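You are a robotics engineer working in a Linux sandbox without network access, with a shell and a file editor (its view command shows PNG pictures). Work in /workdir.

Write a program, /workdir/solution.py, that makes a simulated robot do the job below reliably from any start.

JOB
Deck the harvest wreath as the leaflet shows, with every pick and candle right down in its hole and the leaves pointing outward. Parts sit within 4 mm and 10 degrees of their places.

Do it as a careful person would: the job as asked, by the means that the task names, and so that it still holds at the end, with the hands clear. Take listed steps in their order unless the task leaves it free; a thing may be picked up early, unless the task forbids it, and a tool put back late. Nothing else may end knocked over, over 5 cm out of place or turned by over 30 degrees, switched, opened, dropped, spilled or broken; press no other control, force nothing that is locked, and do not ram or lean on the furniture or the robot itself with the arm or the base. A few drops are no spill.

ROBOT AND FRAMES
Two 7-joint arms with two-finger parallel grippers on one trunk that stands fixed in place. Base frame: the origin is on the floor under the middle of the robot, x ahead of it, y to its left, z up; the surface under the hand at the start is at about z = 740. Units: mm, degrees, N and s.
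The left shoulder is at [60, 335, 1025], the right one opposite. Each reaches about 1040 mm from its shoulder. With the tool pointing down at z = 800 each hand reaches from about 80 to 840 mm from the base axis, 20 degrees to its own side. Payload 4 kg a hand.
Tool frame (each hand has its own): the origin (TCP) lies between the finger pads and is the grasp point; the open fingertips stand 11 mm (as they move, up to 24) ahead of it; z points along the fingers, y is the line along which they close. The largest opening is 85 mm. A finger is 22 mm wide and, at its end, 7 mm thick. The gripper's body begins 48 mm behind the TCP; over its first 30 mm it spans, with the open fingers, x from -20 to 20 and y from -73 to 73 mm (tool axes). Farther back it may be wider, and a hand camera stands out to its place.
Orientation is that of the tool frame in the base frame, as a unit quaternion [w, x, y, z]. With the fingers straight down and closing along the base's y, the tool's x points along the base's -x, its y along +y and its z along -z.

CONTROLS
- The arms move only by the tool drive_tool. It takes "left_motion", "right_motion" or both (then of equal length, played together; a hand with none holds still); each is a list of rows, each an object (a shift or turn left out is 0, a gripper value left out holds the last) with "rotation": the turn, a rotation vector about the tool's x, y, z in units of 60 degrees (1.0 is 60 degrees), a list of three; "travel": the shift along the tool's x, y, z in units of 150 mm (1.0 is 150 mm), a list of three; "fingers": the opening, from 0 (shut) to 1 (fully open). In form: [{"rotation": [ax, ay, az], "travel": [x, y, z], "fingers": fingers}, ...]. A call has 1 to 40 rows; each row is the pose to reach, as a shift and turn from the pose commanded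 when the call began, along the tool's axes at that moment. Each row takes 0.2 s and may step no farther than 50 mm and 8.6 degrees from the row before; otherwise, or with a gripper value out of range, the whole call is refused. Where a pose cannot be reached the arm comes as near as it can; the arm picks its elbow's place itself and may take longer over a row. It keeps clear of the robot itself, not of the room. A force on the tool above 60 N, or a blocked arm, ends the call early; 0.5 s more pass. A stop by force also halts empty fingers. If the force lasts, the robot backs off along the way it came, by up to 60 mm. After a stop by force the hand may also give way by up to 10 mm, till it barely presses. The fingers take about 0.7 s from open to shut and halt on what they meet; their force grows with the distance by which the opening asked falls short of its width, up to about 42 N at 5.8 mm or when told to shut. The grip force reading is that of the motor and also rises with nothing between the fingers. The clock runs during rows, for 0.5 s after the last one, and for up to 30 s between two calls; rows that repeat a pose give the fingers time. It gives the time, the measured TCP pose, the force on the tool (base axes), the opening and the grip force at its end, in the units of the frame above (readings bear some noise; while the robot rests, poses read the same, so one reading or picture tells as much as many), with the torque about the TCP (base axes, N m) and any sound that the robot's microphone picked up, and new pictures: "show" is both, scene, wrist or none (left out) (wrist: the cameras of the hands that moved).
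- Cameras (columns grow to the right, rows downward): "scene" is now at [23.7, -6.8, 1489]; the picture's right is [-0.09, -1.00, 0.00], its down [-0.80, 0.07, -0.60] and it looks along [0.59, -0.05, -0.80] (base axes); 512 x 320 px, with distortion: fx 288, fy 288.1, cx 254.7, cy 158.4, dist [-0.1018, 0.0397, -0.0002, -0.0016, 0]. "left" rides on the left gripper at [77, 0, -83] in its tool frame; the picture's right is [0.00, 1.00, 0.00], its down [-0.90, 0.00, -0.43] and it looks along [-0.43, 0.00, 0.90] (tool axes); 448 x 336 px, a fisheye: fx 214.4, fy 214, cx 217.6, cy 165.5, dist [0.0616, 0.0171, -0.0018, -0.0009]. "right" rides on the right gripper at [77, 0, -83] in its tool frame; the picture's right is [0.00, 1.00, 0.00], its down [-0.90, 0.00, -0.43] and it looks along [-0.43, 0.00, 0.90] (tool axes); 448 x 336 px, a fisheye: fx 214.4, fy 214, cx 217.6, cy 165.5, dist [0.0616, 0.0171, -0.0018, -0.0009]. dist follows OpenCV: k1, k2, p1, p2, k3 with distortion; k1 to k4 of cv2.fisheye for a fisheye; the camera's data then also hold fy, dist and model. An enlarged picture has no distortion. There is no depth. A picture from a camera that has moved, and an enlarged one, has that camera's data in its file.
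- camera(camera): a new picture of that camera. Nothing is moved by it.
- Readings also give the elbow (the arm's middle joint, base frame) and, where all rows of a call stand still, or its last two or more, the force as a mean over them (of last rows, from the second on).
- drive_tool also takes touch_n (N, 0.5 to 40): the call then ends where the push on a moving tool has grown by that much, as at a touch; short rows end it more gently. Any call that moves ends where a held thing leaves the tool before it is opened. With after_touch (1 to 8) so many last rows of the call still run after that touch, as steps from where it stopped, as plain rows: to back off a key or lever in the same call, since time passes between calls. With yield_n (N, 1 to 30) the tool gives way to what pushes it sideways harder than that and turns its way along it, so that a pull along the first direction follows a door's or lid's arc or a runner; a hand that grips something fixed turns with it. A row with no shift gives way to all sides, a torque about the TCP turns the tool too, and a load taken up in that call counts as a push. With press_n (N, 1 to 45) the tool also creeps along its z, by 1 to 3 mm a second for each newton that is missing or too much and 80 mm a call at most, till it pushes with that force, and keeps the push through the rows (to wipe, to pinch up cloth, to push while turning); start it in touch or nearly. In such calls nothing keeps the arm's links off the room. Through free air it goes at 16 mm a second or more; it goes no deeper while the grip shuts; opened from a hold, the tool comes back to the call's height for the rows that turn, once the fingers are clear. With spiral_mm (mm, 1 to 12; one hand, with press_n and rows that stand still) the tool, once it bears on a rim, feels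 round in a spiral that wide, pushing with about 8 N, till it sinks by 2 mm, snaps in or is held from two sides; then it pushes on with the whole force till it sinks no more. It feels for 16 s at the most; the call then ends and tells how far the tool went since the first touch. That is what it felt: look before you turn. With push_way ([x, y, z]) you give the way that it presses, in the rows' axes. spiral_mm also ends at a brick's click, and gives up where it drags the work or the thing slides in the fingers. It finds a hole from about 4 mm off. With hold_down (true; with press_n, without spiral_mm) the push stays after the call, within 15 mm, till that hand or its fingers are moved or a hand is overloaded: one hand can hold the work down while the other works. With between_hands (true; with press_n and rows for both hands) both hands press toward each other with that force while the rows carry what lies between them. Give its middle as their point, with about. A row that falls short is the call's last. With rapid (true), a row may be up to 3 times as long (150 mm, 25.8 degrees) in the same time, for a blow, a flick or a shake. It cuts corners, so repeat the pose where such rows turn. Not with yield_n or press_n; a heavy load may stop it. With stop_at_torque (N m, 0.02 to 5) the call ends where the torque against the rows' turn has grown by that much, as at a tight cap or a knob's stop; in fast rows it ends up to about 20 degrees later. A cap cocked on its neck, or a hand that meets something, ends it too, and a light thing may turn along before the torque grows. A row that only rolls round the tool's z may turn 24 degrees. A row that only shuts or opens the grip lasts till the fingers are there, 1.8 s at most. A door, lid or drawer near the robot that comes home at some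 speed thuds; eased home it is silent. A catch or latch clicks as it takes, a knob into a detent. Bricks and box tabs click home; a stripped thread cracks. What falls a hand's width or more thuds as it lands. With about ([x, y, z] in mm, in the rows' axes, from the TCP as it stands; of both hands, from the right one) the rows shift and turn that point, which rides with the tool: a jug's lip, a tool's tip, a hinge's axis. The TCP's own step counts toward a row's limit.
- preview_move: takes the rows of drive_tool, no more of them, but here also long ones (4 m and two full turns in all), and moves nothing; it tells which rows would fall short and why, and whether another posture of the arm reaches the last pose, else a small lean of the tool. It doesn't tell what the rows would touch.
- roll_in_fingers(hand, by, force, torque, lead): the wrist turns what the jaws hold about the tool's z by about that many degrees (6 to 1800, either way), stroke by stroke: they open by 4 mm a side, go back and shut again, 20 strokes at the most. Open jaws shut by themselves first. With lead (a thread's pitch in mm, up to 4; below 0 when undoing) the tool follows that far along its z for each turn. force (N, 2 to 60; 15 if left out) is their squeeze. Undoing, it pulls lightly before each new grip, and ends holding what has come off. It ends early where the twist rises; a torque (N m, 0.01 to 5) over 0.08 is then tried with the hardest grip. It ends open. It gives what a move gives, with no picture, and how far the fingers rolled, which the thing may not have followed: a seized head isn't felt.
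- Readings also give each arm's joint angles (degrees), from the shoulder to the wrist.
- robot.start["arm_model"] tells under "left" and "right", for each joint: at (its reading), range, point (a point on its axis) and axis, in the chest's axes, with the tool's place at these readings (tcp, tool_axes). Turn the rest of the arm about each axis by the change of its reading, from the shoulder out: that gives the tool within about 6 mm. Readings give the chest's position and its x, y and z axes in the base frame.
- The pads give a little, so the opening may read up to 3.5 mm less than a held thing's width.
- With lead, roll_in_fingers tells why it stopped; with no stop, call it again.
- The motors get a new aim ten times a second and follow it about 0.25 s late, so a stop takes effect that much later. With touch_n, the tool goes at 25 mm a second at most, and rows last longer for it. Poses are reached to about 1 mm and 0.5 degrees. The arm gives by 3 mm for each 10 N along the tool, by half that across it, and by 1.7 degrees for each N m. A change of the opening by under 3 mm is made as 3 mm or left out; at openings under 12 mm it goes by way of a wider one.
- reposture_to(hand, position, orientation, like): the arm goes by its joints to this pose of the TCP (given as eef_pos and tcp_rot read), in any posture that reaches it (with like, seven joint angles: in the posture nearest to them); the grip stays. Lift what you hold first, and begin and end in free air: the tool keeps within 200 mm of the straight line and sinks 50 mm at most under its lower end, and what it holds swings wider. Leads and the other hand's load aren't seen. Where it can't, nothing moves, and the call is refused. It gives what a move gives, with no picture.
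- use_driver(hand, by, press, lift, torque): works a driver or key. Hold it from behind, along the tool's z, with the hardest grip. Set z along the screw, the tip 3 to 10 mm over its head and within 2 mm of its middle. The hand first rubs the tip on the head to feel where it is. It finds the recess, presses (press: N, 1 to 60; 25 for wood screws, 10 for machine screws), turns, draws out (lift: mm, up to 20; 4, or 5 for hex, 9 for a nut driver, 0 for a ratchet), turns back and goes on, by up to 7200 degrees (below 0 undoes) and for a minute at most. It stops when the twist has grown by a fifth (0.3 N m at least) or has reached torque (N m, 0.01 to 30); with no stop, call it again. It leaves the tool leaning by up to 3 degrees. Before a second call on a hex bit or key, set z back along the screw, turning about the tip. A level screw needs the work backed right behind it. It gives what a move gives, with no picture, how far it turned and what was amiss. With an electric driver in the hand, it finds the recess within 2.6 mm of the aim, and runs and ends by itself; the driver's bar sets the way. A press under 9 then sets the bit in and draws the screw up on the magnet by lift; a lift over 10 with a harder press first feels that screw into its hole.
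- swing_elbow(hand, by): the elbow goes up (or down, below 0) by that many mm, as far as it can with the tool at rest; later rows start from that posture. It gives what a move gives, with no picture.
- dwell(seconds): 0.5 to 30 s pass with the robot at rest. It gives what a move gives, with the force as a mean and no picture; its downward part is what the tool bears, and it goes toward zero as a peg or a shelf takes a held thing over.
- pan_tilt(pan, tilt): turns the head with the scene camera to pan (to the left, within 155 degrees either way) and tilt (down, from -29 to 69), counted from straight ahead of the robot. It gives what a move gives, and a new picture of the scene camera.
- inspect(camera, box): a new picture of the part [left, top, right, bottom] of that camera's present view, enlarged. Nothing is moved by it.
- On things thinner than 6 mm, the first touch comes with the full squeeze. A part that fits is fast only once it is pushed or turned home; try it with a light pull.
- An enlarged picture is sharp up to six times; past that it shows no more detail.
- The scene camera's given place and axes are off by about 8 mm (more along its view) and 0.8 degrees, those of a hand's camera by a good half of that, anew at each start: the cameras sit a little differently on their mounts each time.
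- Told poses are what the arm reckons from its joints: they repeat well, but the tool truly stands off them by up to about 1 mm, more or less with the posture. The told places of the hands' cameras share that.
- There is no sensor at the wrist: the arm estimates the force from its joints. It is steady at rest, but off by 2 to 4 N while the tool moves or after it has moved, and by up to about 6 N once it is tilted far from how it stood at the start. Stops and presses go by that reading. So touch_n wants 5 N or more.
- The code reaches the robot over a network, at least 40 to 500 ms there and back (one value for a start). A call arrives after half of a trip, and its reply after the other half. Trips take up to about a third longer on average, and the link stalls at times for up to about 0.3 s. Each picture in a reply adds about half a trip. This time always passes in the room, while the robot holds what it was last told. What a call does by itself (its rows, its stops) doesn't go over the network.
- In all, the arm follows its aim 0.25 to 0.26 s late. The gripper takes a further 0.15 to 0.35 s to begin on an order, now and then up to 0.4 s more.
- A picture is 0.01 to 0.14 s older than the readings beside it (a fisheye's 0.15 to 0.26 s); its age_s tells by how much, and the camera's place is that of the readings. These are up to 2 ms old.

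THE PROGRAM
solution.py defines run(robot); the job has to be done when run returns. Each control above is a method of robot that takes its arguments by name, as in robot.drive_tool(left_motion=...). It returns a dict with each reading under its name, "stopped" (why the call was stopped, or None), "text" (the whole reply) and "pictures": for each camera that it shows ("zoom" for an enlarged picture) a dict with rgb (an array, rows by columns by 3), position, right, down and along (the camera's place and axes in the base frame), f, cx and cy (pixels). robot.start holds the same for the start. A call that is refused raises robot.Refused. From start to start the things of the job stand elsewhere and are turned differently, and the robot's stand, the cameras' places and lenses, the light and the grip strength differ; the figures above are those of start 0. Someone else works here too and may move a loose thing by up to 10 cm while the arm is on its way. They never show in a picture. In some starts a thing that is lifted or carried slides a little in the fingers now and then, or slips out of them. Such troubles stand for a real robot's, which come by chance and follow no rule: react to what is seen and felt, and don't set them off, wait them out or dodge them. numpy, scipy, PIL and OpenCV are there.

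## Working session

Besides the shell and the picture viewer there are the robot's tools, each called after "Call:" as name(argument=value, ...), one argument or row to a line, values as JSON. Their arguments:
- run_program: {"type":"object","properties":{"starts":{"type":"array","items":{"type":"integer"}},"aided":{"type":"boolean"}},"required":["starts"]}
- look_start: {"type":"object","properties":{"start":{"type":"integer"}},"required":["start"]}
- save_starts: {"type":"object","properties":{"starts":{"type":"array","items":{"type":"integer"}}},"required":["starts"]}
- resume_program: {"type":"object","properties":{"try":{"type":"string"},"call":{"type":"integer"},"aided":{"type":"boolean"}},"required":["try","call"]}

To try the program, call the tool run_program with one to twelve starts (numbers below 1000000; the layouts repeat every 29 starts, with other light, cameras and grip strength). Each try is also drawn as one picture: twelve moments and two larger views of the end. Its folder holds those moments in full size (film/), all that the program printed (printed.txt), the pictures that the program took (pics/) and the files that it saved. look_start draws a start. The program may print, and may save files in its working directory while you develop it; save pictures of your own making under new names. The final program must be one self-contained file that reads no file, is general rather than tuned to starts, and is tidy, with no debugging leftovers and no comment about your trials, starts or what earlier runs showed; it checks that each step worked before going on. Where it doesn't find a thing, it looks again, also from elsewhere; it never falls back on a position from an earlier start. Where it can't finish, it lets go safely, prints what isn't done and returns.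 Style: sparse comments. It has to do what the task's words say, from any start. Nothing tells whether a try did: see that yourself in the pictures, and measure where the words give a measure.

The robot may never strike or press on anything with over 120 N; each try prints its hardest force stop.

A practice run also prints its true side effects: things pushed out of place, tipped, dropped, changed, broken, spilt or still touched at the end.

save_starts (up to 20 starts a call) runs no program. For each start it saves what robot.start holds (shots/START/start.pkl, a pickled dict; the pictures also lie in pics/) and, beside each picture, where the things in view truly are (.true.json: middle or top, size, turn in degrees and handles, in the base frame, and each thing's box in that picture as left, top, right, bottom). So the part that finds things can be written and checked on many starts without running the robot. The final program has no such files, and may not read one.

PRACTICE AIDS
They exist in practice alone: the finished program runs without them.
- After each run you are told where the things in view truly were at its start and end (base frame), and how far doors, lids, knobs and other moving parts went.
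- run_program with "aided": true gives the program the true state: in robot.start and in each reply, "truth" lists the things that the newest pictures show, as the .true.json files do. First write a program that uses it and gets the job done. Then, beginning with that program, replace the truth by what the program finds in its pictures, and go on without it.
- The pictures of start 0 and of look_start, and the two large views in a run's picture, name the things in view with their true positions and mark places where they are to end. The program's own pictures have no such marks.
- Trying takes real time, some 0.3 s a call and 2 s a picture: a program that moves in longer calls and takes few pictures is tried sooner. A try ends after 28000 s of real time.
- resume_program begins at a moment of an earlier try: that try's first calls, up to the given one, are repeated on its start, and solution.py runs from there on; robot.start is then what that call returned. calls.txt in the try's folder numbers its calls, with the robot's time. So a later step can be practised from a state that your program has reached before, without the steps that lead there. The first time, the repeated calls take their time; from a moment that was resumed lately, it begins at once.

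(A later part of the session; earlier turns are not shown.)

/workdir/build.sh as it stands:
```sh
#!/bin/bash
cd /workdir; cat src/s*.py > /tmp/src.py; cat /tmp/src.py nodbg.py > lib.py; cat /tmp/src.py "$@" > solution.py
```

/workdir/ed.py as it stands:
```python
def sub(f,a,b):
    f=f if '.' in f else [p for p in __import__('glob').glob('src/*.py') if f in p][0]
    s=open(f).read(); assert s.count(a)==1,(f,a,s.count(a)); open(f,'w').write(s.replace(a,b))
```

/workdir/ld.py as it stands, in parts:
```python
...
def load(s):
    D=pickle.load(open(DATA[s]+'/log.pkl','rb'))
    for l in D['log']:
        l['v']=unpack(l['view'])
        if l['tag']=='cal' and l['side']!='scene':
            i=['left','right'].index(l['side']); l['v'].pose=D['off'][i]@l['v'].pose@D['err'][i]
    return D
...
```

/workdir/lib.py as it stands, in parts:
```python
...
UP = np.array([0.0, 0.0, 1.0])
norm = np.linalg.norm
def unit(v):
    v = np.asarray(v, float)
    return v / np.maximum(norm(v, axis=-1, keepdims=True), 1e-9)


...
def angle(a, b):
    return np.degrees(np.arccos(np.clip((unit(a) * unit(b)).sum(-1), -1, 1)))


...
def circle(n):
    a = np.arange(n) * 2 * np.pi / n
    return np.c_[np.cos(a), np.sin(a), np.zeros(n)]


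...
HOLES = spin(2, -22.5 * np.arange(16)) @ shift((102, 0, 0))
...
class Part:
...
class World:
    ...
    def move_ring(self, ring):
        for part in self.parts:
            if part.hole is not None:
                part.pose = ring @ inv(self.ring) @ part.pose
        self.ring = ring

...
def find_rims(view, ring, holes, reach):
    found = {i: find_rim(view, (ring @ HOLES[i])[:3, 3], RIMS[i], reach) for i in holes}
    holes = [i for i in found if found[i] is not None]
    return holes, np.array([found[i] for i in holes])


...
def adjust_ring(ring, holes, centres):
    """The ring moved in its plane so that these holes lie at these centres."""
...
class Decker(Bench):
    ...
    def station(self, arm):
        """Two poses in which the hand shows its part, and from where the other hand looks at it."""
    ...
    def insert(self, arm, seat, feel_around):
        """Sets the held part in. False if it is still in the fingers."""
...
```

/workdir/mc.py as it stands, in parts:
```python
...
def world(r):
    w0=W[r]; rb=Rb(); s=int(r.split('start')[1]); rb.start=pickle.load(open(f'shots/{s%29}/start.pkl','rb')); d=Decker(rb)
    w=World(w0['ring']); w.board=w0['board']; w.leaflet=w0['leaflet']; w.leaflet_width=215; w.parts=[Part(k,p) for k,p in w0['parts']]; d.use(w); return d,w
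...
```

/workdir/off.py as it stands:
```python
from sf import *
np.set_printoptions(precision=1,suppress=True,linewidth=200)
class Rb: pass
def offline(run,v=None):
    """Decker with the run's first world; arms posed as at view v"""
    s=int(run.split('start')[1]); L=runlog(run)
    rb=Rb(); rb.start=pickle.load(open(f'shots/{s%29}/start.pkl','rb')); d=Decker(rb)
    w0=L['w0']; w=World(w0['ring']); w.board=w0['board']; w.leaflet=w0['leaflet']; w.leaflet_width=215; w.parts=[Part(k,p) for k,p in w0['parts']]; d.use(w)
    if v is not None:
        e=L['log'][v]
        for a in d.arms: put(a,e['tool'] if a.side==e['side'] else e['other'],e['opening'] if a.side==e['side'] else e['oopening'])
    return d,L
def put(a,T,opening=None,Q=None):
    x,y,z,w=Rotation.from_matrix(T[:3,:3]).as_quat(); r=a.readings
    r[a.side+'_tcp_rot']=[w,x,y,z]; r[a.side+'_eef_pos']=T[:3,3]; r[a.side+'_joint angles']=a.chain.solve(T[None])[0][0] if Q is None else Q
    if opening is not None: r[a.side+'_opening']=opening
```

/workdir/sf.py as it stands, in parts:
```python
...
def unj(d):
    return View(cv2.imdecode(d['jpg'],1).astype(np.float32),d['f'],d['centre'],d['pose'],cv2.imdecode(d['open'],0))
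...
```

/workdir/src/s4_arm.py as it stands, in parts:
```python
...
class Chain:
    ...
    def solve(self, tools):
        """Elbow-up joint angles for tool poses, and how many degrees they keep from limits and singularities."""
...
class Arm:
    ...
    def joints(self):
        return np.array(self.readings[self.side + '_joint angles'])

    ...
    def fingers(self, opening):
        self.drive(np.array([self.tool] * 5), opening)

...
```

View /workdir/v/a.png

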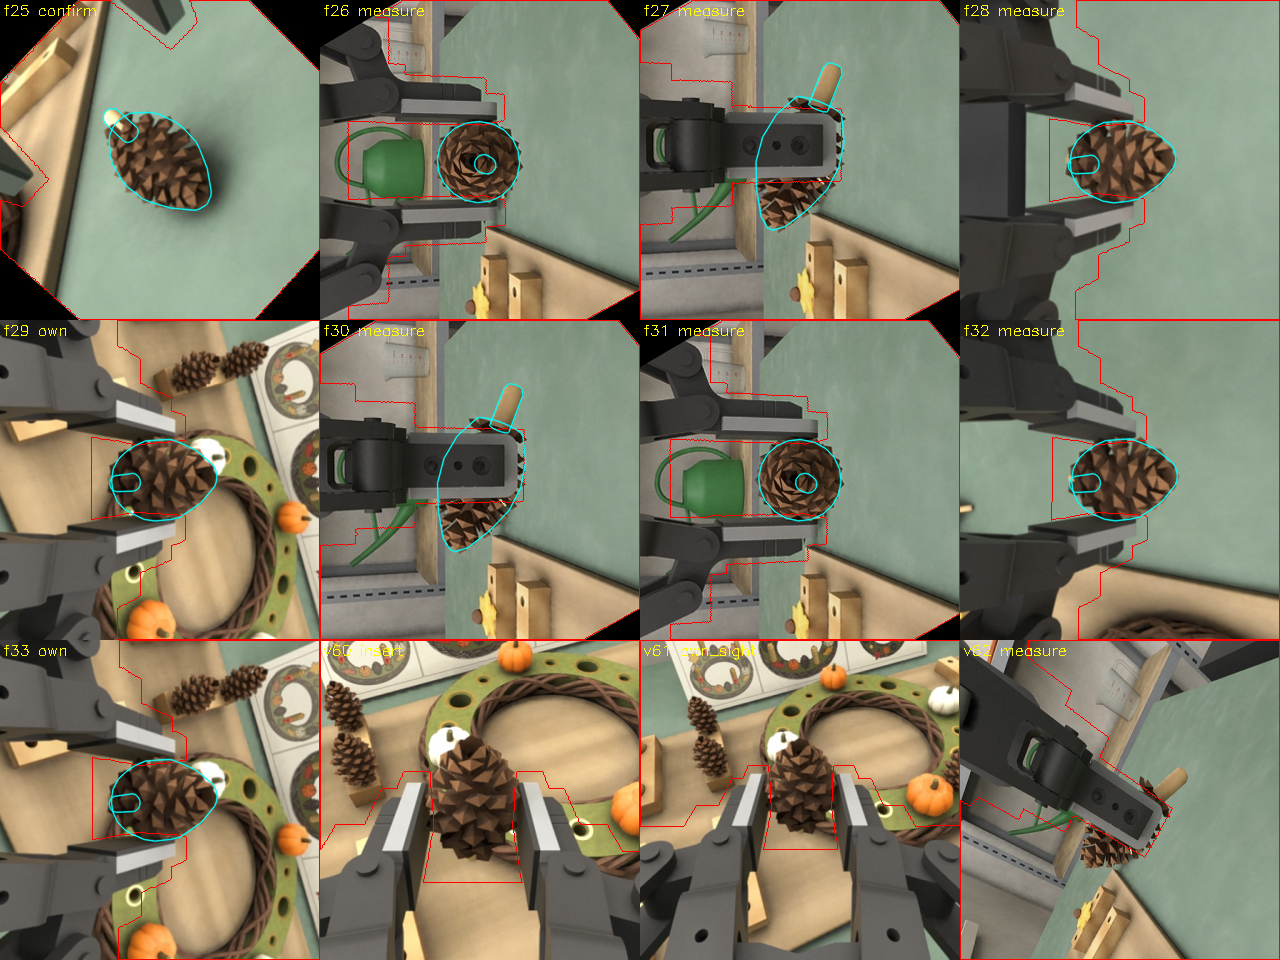

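```bash
cd /workdir && cat src/s2_ring.py | sed -n 1,175p; cat sf.py | head -30
```

```text
# ---------------------------------------------------------------- pictures, ring and board

def camera_pose(picture):
    return from_axes([picture['right'], picture['down'], picture['along']], picture['position'])


TABLE, BOARD, MOSS = (141, 160, 140), (180, 152, 113), (140, 144, 80)


def tones(rgb):
    """Redness, blueness and brightness, on a log scale."""
    r, g, b = np.moveaxis(np.log(np.asarray(rgb, np.float32) + 8), -1, 0)
    return np.stack([r - g, b - g, g], -1)


def colour_gain(rgb):
    """The gain that roughly undoes a camera's colour cast, from a picture of the table, the board and the moss."""
    apart = (tones(rgb[::12, ::12]).reshape(-1, 1, 3) - tones([TABLE, BOARD, MOSS]))[..., :2]
    casts = lattice(*[np.linspace(-0.5, 0.5, 33)] * 2).reshape(-1, 2)
    shares = np.array([(norm(apart - cast, axis=-1) < 0.045).mean(0) for cast in casts])
    red, blue = casts[np.argmax(np.cbrt(shares).sum(1) - norm(casts, axis=1) / 2)]
    return np.exp([-red, 0, -blue])


def balanced(rgb, gain):
    """The picture without its colour cast, and brightened if it is dark, starting from a rough gain."""
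    usual = np.array([TABLE, BOARD, MOSS], float)
    pixels = rgb[::6, ::6].reshape(-1, 3) + 1.0
    for reach in (0.16, 0.1, 0.06, 0.05):
        apart = norm((tones(pixels * gain)[:, None] - tones(usual)) * (1, 1, 0.12), axis=-1)
        plain = apart.min(1) < reach
        if plain.mean() > 0.05:
            gain = np.median(usual[apart.argmin(1)[plain]] / pixels[plain], 0)
    gain = gain * max(0.97, 0.95 / gain.mean())
    return np.minimum(rgb * (1 + (gain - 1) * (1 - (rgb / 255) ** 6)), 255).astype(np.float32)


class View:
    """An undistorted picture, its camera's pose and where no gripper hides the scene."""

    def __init__(self, rgb, f, centre, pose, open=None):
        self.rgb, self.f, self.centre, self.pose = rgb, f, np.array(centre, float), pose
        self.open = np.ones(rgb.shape[:2], np.uint8) if open is None else open

    @classmethod
    def of(cls, picture, pose, gain):
        return cls(balanced(picture['rgb'], gain), picture['f'], (picture['cx'], picture['cy']), pose)

    def hide_hand(self, tool, opening):
        for lo, hi, _ in hand_boxes(opening, opening)[:11]:
            corners = carry(tool, box_corners(np.subtract(lo, 1), np.add(hi, 1)))
            if self.depth(corners).min() > 5:
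                cv2.fillConvexPoly(self.open, cv2.convexHull(self.project(corners).astype(np.int32)), 0)

    def close_up(self, target, radius, grain):
        """The same view turned to the target, with so many mm to a pixel there."""
        n = int(radius / grain)
        near = View(self.rgb, norm(target - self.eye) / grain, (n, n), shift(self.eye) @ pointing(target - self.eye))
        uv = self.project(self.eye + 500 * near.rays(lattice(*[np.arange(2 * n + 1)] * 2)[..., ::-1]))
        blur = 0.4 * self.f / near.f
        near.rgb = lookup(cv2.GaussianBlur(self.rgb, (0, 0), blur) if blur > 0.6 else self.rgb, uv)
        near.open = (lookup(self.open.astype(np.float32), uv) > 0.99).astype(np.uint8)
        return near

    @property
    def eye(self):
        return self.pose[:3, 3]

    def depth(self, X):
        return (X - self.eye) @ self.pose[:3, 2]

    def project(self, X):
        x = (X - self.eye) @ self.pose[:3, :3]
        return x[..., :2] / np.maximum(x[..., 2:], 1) * self.f + self.centre

    def rays(self, uv):
        local = np.concatenate([(uv - self.centre) / self.f, np.ones(uv.shape[:-1] + (1,))], -1)
        return unit(local @ self.pose[:3, :3].T)

    def on_plane(self, uv, z):
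        d = self.rays(uv)
        return self.eye + d * ((z - self.eye[2]) / d[..., 2:])

    def sample(self, X, image=None):
        return lookup(self.rgb if image is None else image, self.project(X))

    def shows(self, X):
        return self.sample(X, self.open) > 0


def lookup(image, uv):
    flat = uv.reshape(-1, 2).astype(np.float32)
    padded = np.resize(flat, (len(flat) // 1024 + 1, 1024, 2))
    values = cv2.remap(image, padded, None, cv2.INTER_LINEAR).reshape((-1,) + image.shape[2:])
    return values[:len(flat)].reshape(uv.shape[:-1] + image.shape[2:])


def is_moss(rgb):
    r, g, b = np.moveaxis(rgb, -1, 0)
    return (r < 1.1 * g) & (r > 0.7 * g) & (b < 0.72 * g) & (g > 35)


def spot_ring(view, around, reach):
    """The middle of the ring's green top, or None."""
    steps = np.arange(-reach - 150, reach + 150, 2.0)
    X = lattice(around[0] + steps, around[1] + steps, [around[2]])[:, :, 0]
    moss = is_moss(view.sample(X)).astype(np.float32)
    r = norm(lattice(np.arange(-146, 147, 2), np.arange(-146, 147, 2)), axis=-1)
    band, beside = np.abs(r - 102) < 19, np.abs(np.abs(r - 102) - 35) < 9
    score = cv2.filter2D(moss, -1, band / band.sum() - beside / beside.sum(), borderType=cv2.BORDER_CONSTANT)
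    return X[np.unravel_index(score.argmax(), score.shape)] if score.max() > 0.2 else None


def find_rim(view, centre, radius, reach):
    """The middle of a hole's brass rim in the ring's top plane, or None."""
    spokes = circle(40)
    if view.shows(centre + spokes * radius).mean() < 0.4:
        return None
    steps = np.arange(-reach, reach + 0.1, 0.6)
    tries = centre + lattice(steps, steps, [0]).reshape(-1, 1, 3)

    def on_rim(centres):
        outside, inside = view.sample(centres + spokes * (radius + 1.6)), view.sample(centres + spokes * (radius - 1.1))
        step = (inside - outside) / (outside[..., 1:2] + 10)
        brass = (step[..., 0] - step[..., 1] > 0.06) | (step[..., 0] > 0.15)
        return is_moss(outside) & brass & (step[..., 0] > -0.2)

    votes = on_rim(tries).sum(1).astype(np.float32).reshape(len(steps), -1)
    centre = tries[cv2.GaussianBlur(votes, (0, 0), 0.8).argmax(), 0]
    radii = radius + np.arange(-1.1, 1.51, 0.1)
    for _ in range(3):
        good = spokes[on_rim(centre)]
        if len(good) < 20:
            return None
        slope = norm(np.gradient(view.sample(centre + good[:, None] * radii[:, None]), axis=1), axis=2) ** 4 + 1e-9
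        edge = (slope * radii).sum(1) / slope.sum(1)
        fit = least_squares(lambda x: np.r_[good[:, :2] @ x[:2] + x[2] - edge, x[2] - radius], (0, 0, radius),
                            loss='soft_l1', f_scale=0.1)
        centre = centre + (*fit.x[:2], 0)
    return centre if np.median(np.abs(fit.fun)) < 0.25 and abs(fit.x[2] - radius) < 0.9 else None


def find_rims(view, ring, holes, reach):
    found = {i: find_rim(view, (ring @ HOLES[i])[:3, 3], RIMS[i], reach) for i in holes}
    holes = [i for i in found if found[i] is not None]
    return holes, np.array([found[i] for i in holes])


def find_ring(view, ring, holes, reach):
    """Those of these empty holes that show in a view of the whole ring, and their middles."""
    middle = spot_ring(view, ring[:3, 3], reach)
    if middle is None:
        return [], []
    rings = shift(middle) @ spin(2, heading(ring) + np.arange(-45, 45, 0.5))
    inner = np.concatenate([carry(HOLES[i], circle(12) * RIMS[i] * k) for i in holes for k in (0.15, 0.4)])
    light = view.sample(carry(rings, inner))[..., 1].mean(1)
    darkest = [i for i in np.argsort(light) if light[i] == light[max(i - 20, 0):i + 21].min()]
    return max((find_rims(view, rings[i], holes, 6) for i in darkest[:4]), key=lambda found: len(found[0]))


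def adjust_ring(ring, holes, centres):
    """The ring moved in its plane so that these holes lie at these centres."""
    def posed(x):
        return shift((x[0], x[1], 0)) @ ring @ spin(2, x[2])

    def misses(x):
        return np.r_[((posed(x) @ HOLES[holes])[:, :2, 3] - centres[:, :2]).ravel(), 0.2 * x[2]]

    return posed(least_squares(misses, np.zeros(3), loss='soft_l1', f_scale=0.3).x)


def calibrate(sightings, ring):
    """From rims seen in several views: the ring's pose, the camera's error on its mount and the worst miss."""
    def unpack(x):
        return level(*x[:4]), frame(turn(x[7:]), x[4:7])
# show fits / views of a run: sf.py run f:1-5,9 v:3,4 [cols] [size]
from ld import *
import sys
def unj(d):
    return View(cv2.imdecode(d['jpg'],1).astype(np.float32),d['f'],d['centre'],d['pose'],cv2.imdecode(d['open'],0))
def rng(t):
    o=[]
    for a in t.split(','):
        b=list(map(int,a.split('-'))); o+=range(b[0],b[-1]+1)
    return o
def runlog(r): return pickle.load(open(glob.glob(f'runs/{r}')[0]+'/log.pkl','rb'))
if __name__=='__main__':
    L=runlog(sys.argv[1]); ims=[];lab=[]; num=[int(a) for a in sys.argv[2:] if ':' not in a]; cols,size=(num+[6,250][len(num):])
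    for a in sys.argv[2:]:
        if ':' not in a: continue
        for i in rng(a[2:]):
            e=L['fits' if a[0]=='f' else 'log'][i]; v=unj(e['view']); k=size/max(v.rgb.shape[:2])
            im=bgr(v.rgb); 
            im=cv2.resize(im,None,fx=k,fy=k,interpolation=cv2.INTER_CUBIC if k>1 else cv2.INTER_AREA)
            cs,_=cv2.findContours(cv2.resize(v.open,im.shape[1::-1],interpolation=0),cv2.RETR_LIST,cv2.CHAIN_APPROX_NONE); cv2.drawContours(im,cs,-1,(0,0,255),1)
            if a[0]=='f': draw(im,v,Part(e['kind'],e['pose']),e['sunk'],scale=k)
            ims.append(im); lab.append(f"{a[0]}{i} {e['tag']}")
    montage(ims,'v/a.png',cols,labels=lab)
```

```bash
cd /workdir && cat > rimerr.py <<'EOF'
from off import *
import glob,sys
rows=[]
for d in sorted(sum([glob.glob(f'runs/{r}_*') for r in sys.argv[2:]],[])):
    L=pickle.load(open(d+'/log.pkl','rb')); ring=L['w0']['ring']
    fin=[t for f in L['final'] for t in f if 'ring' in t['name']][0]
    for i,e in enumerate(L['log']):
        if e['tag']!='insert': continue
        v=unj(e['view']); holes,c=find_rims(v,ring,range(16),5)
        if not holes: continue
        h=norm((ring@HOLES)[:,:3,3]-e['target'],axis=1).argmin()
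        rows.append(dict(run=d,i=i,t=e['t'],h=h,holes=holes,c=c,eye=v.eye,cam=v.pose,ring=ring,side=e['side'],tool=e['tool'],moved=np.array(fin['centre'][:2])-ring[:2,3]))
pickle.dump(rows,open(sys.argv[1],'wb'))
EOF
export OMP_NUM_THREADS=1; (python rimerr.py /tmp/r1.pkl 036 034 & python rimerr.py /tmp/r2.pkl 017 018 ; wait); cat > rimerr2.py <<'EOF'
from off import *
R=pickle.load(open('/tmp/r1.pkl','rb'))+pickle.load(open('/tmp/r2.pkl','rb'))
out=[]
for r in R:
    ring=r['ring']; new=adjust_ring(ring,r['holes'],r['c']); m=(ring@HOLES[r['h']])[:3,3]
    d=(new@HOLES[r['h']])[:3,3]-m
    ray=r['c'].mean(0)-r['eye']; a=unit(ray*(1,1,0))
    out.append((angle(ray,-UP),norm(ray),d@a,d@np.cross(UP,a),norm(d),len(r['holes']),r['h'] in r['holes'],angle(r['tool'][:3,2],-UP)))
O=np.array(out,float); print(len(O))
for lo,hi in ((0,15),(15,25),(25,35),(35,45),(45,55),(55,90)):
    o=O[(O[:,0]>=lo)&(O[:,0]<hi)]
    if len(o): print(lo,hi,len(o),'dist',o[:,1].mean().round(),'along',o[:,2].mean().round(2),o[:,2].std().round(2),'across',o[:,3].std().round(2),'pcts',np.percentile(o[:,4],[50,90,100]).round(1),'tilt',o[:,7].mean().round())
for lo,hi in ((0,15),(15,30),(30,45),(45,60),(60,90)):
    o=O[(O[:,7]>=lo)&(O[:,7]<hi)]
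    if len(o): print('tilt',lo,hi,len(o),'dist',o[:,1].mean().round(),'along',o[:,2].mean().round(2),o[:,2].std().round(2),'across',o[:,3].std().round(2),'pcts',np.percentile(o[:,4],[50,90,100]).round(1),'obl',o[:,0].mean().round())
for r,o in zip(R,O):
    if o[4]>2.2: print(r['run'][5:],round(r['t']),r['side'],r['h'],r['holes'],o.round(1),r['moved'])
EOF
python rimerr2.py
```

```text
567
0 15 182 dist 226.0 along -0.05 0.28 across 0.28 pcts [0.3 0.6 1. ] tilt 11.0
15 25 239 dist 226.0 along -0.02 0.44 across 0.33 pcts [0.4 0.8 2. ] tilt 6.0
25 35 105 dist 239.0 along -0.13 0.44 across 0.54 pcts [0.3 1.2 2.4] tilt 8.0
35 45 18 dist 253.0 along -0.18 0.56 across 0.42 pcts [0.5 1.  1.8] tilt 24.0
45 55 8 dist 334.0 along 0.29 1.64 across 1.25 pcts [1.8 3.1 3.3] tilt 69.0
55 90 15 dist 234.0 along -0.71 1.04 across 0.5 pcts [0.7 2.6 2.9] tilt 55.0
tilt 0 15 454 dist 227.0 along -0.04 0.39 across 0.35 pcts [0.3 0.8 2.2] obl 19.0
tilt 15 30 61 dist 234.0 along -0.11 0.33 across 0.49 pcts [0.3 0.7 2.4] obl 16.0
tilt 30 45 10 dist 246.0 along 0.03 0.43 across 0.39 pcts [0.6 0.9 1. ] obl 14.0
tilt 45 60 28 dist 240.0 along -0.4 0.85 across 0.43 pcts [0.6 1.6 2.9] obl 41.0
tilt 60 90 14 dist 312.0 along -0.12 1.5 across 1.04 pcts [1.5 2.8 3.3] obl 48.0
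034_start1006 447 right 4 [1, 3] [ 46.1 311.5   3.3  -0.    3.3   2.    0.   70.5] [ 0.  -0.7]
036_start1006 753 right 1 [13, 14] [ 30.  258.2  -0.8  -2.3   2.4   2.    0.   19.8] [ 0.1 -0.6]
036_start1013 719 right 11 [1, 2, 3, 15] [ 57.8 379.9  -1.9  -1.6   2.5   4.    0.   71.9] [-0.1 -0.3]
036_start1014 289 right 8 [0, 1, 3, 4, 5, 6, 7, 11, 15] [ 51.5 341.    1.   -2.2   2.4   9.    0.   71.1] [-1.  -0.5]
036_start1014 332 right 8 [9, 10, 11] [ 45.4 305.3   2.2  -1.9   2.9   3.    0.   67.6] [-1.  -0.5]
018_start86 687 left 15 [13, 14, 15] [ 56.7 201.4  -2.9  -0.3   2.9   3.    1.   49.9] [-0.3 -0.3]
018_start86 730 left 15 [13, 14, 15] [ 55.5 199.8  -2.7  -0.6   2.7   3.    1.   49.3] [-0.3 -0.3]
```

```bash
cd /workdir && cat > /tmp/e.py <<'EOF'
import sys; sys.path.insert(0,'/workdir')
from ed import sub
sub('s6',"""        world.move_ring(adjust_ring(world.ring, holes, centres))
        return True
""","""        ring = adjust_ring(world.ring, holes, centres)
        # A slanting view is too coarse for a small correction.
        if angle(centres.mean(0) - view.eye, -UP) < 40 or norm(ring[:3, 3] - world.ring[:3, 3]) > 4.5:
            world.move_ring(ring)
        return True
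""")
sub('s7',"""        order = np.argsort(np.abs(Q[:, 6] - arm.joints[6]) + 1000 * (slack < 5))
""","""        pin_hidden = (tools @ arm.held.pose)[:, :3, 2] @ unit(sights[best, :3, 2] * (1, 1, 0)) < -0.5
        order = np.argsort(np.abs(Q[:, 6] - arm.joints[6]) + 400 * pin_hidden + 1000 * (slack < 5))
""")
sub('s7',"""    def insert(self, arm, seat, feel_around):
        \"\"\"Sets the held part in. False if it is still in the fingers.\"\"\"
""","""    def insert(self, arm, seat, attempt):
        \"\"\"Sets the held part in, feeling farther around with each attempt. False if it is still in the fingers.\"\"\"
""")
sub('s7',"""        for aside in [np.zeros(3), *1.8 * circle(5)][:6 if feel_around else 1]:
""","""        for aside in [np.zeros(3), *1.7 * attempt * circle(4 + attempt)][:None if attempt else 1]:
""")
sub('s7',"""            if self.insert(arm, seat, feel_around=attempt > 0):
""","""            if self.insert(arm, seat, attempt):
""")
EOF
python /tmp/e.py && ./build.sh dev.py && cat > /tmp/t.py <<'EOF'
import sys; sys.path.insert(0,'/workdir')
from off import *
d,L=offline('036_start1013',57)
for arm in d.arms:
  for h in L['held'][:8]:
    if h['tag']=='measure':
        arm.held=Part(h['kind'],h['pose']); tools,post=d.station(arm); cam=post@arm.other.mount
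        print(arm.side,h['kind'],[((T@h['pose'])[:3,2]@cam[:3,2]).round(2) for T in tools],[arm.chain.solve(T[None])[1].round() for T in tools])
EOF
OMP_NUM_THREADS=1 python /tmp/t.py
```

```text
left orange [np.float64(-0.76), np.float64(-0.78)] [array([46.]), array([46.])]
left orange [np.float64(-0.87), np.float64(-0.81)] [array([46.]), array([46.])]
left cone [np.float64(-0.38), np.float64(0.17)] [array([46.]), array([46.])]
right orange [np.float64(-0.78), np.float64(-0.76)] [array([46.]), array([46.])]
right orange [np.float64(-0.81), np.float64(-0.87)] [array([46.]), array([46.])]
right cone [np.float64(0.17), np.float64(-0.38)] [array([46.]), array([46.])]
```

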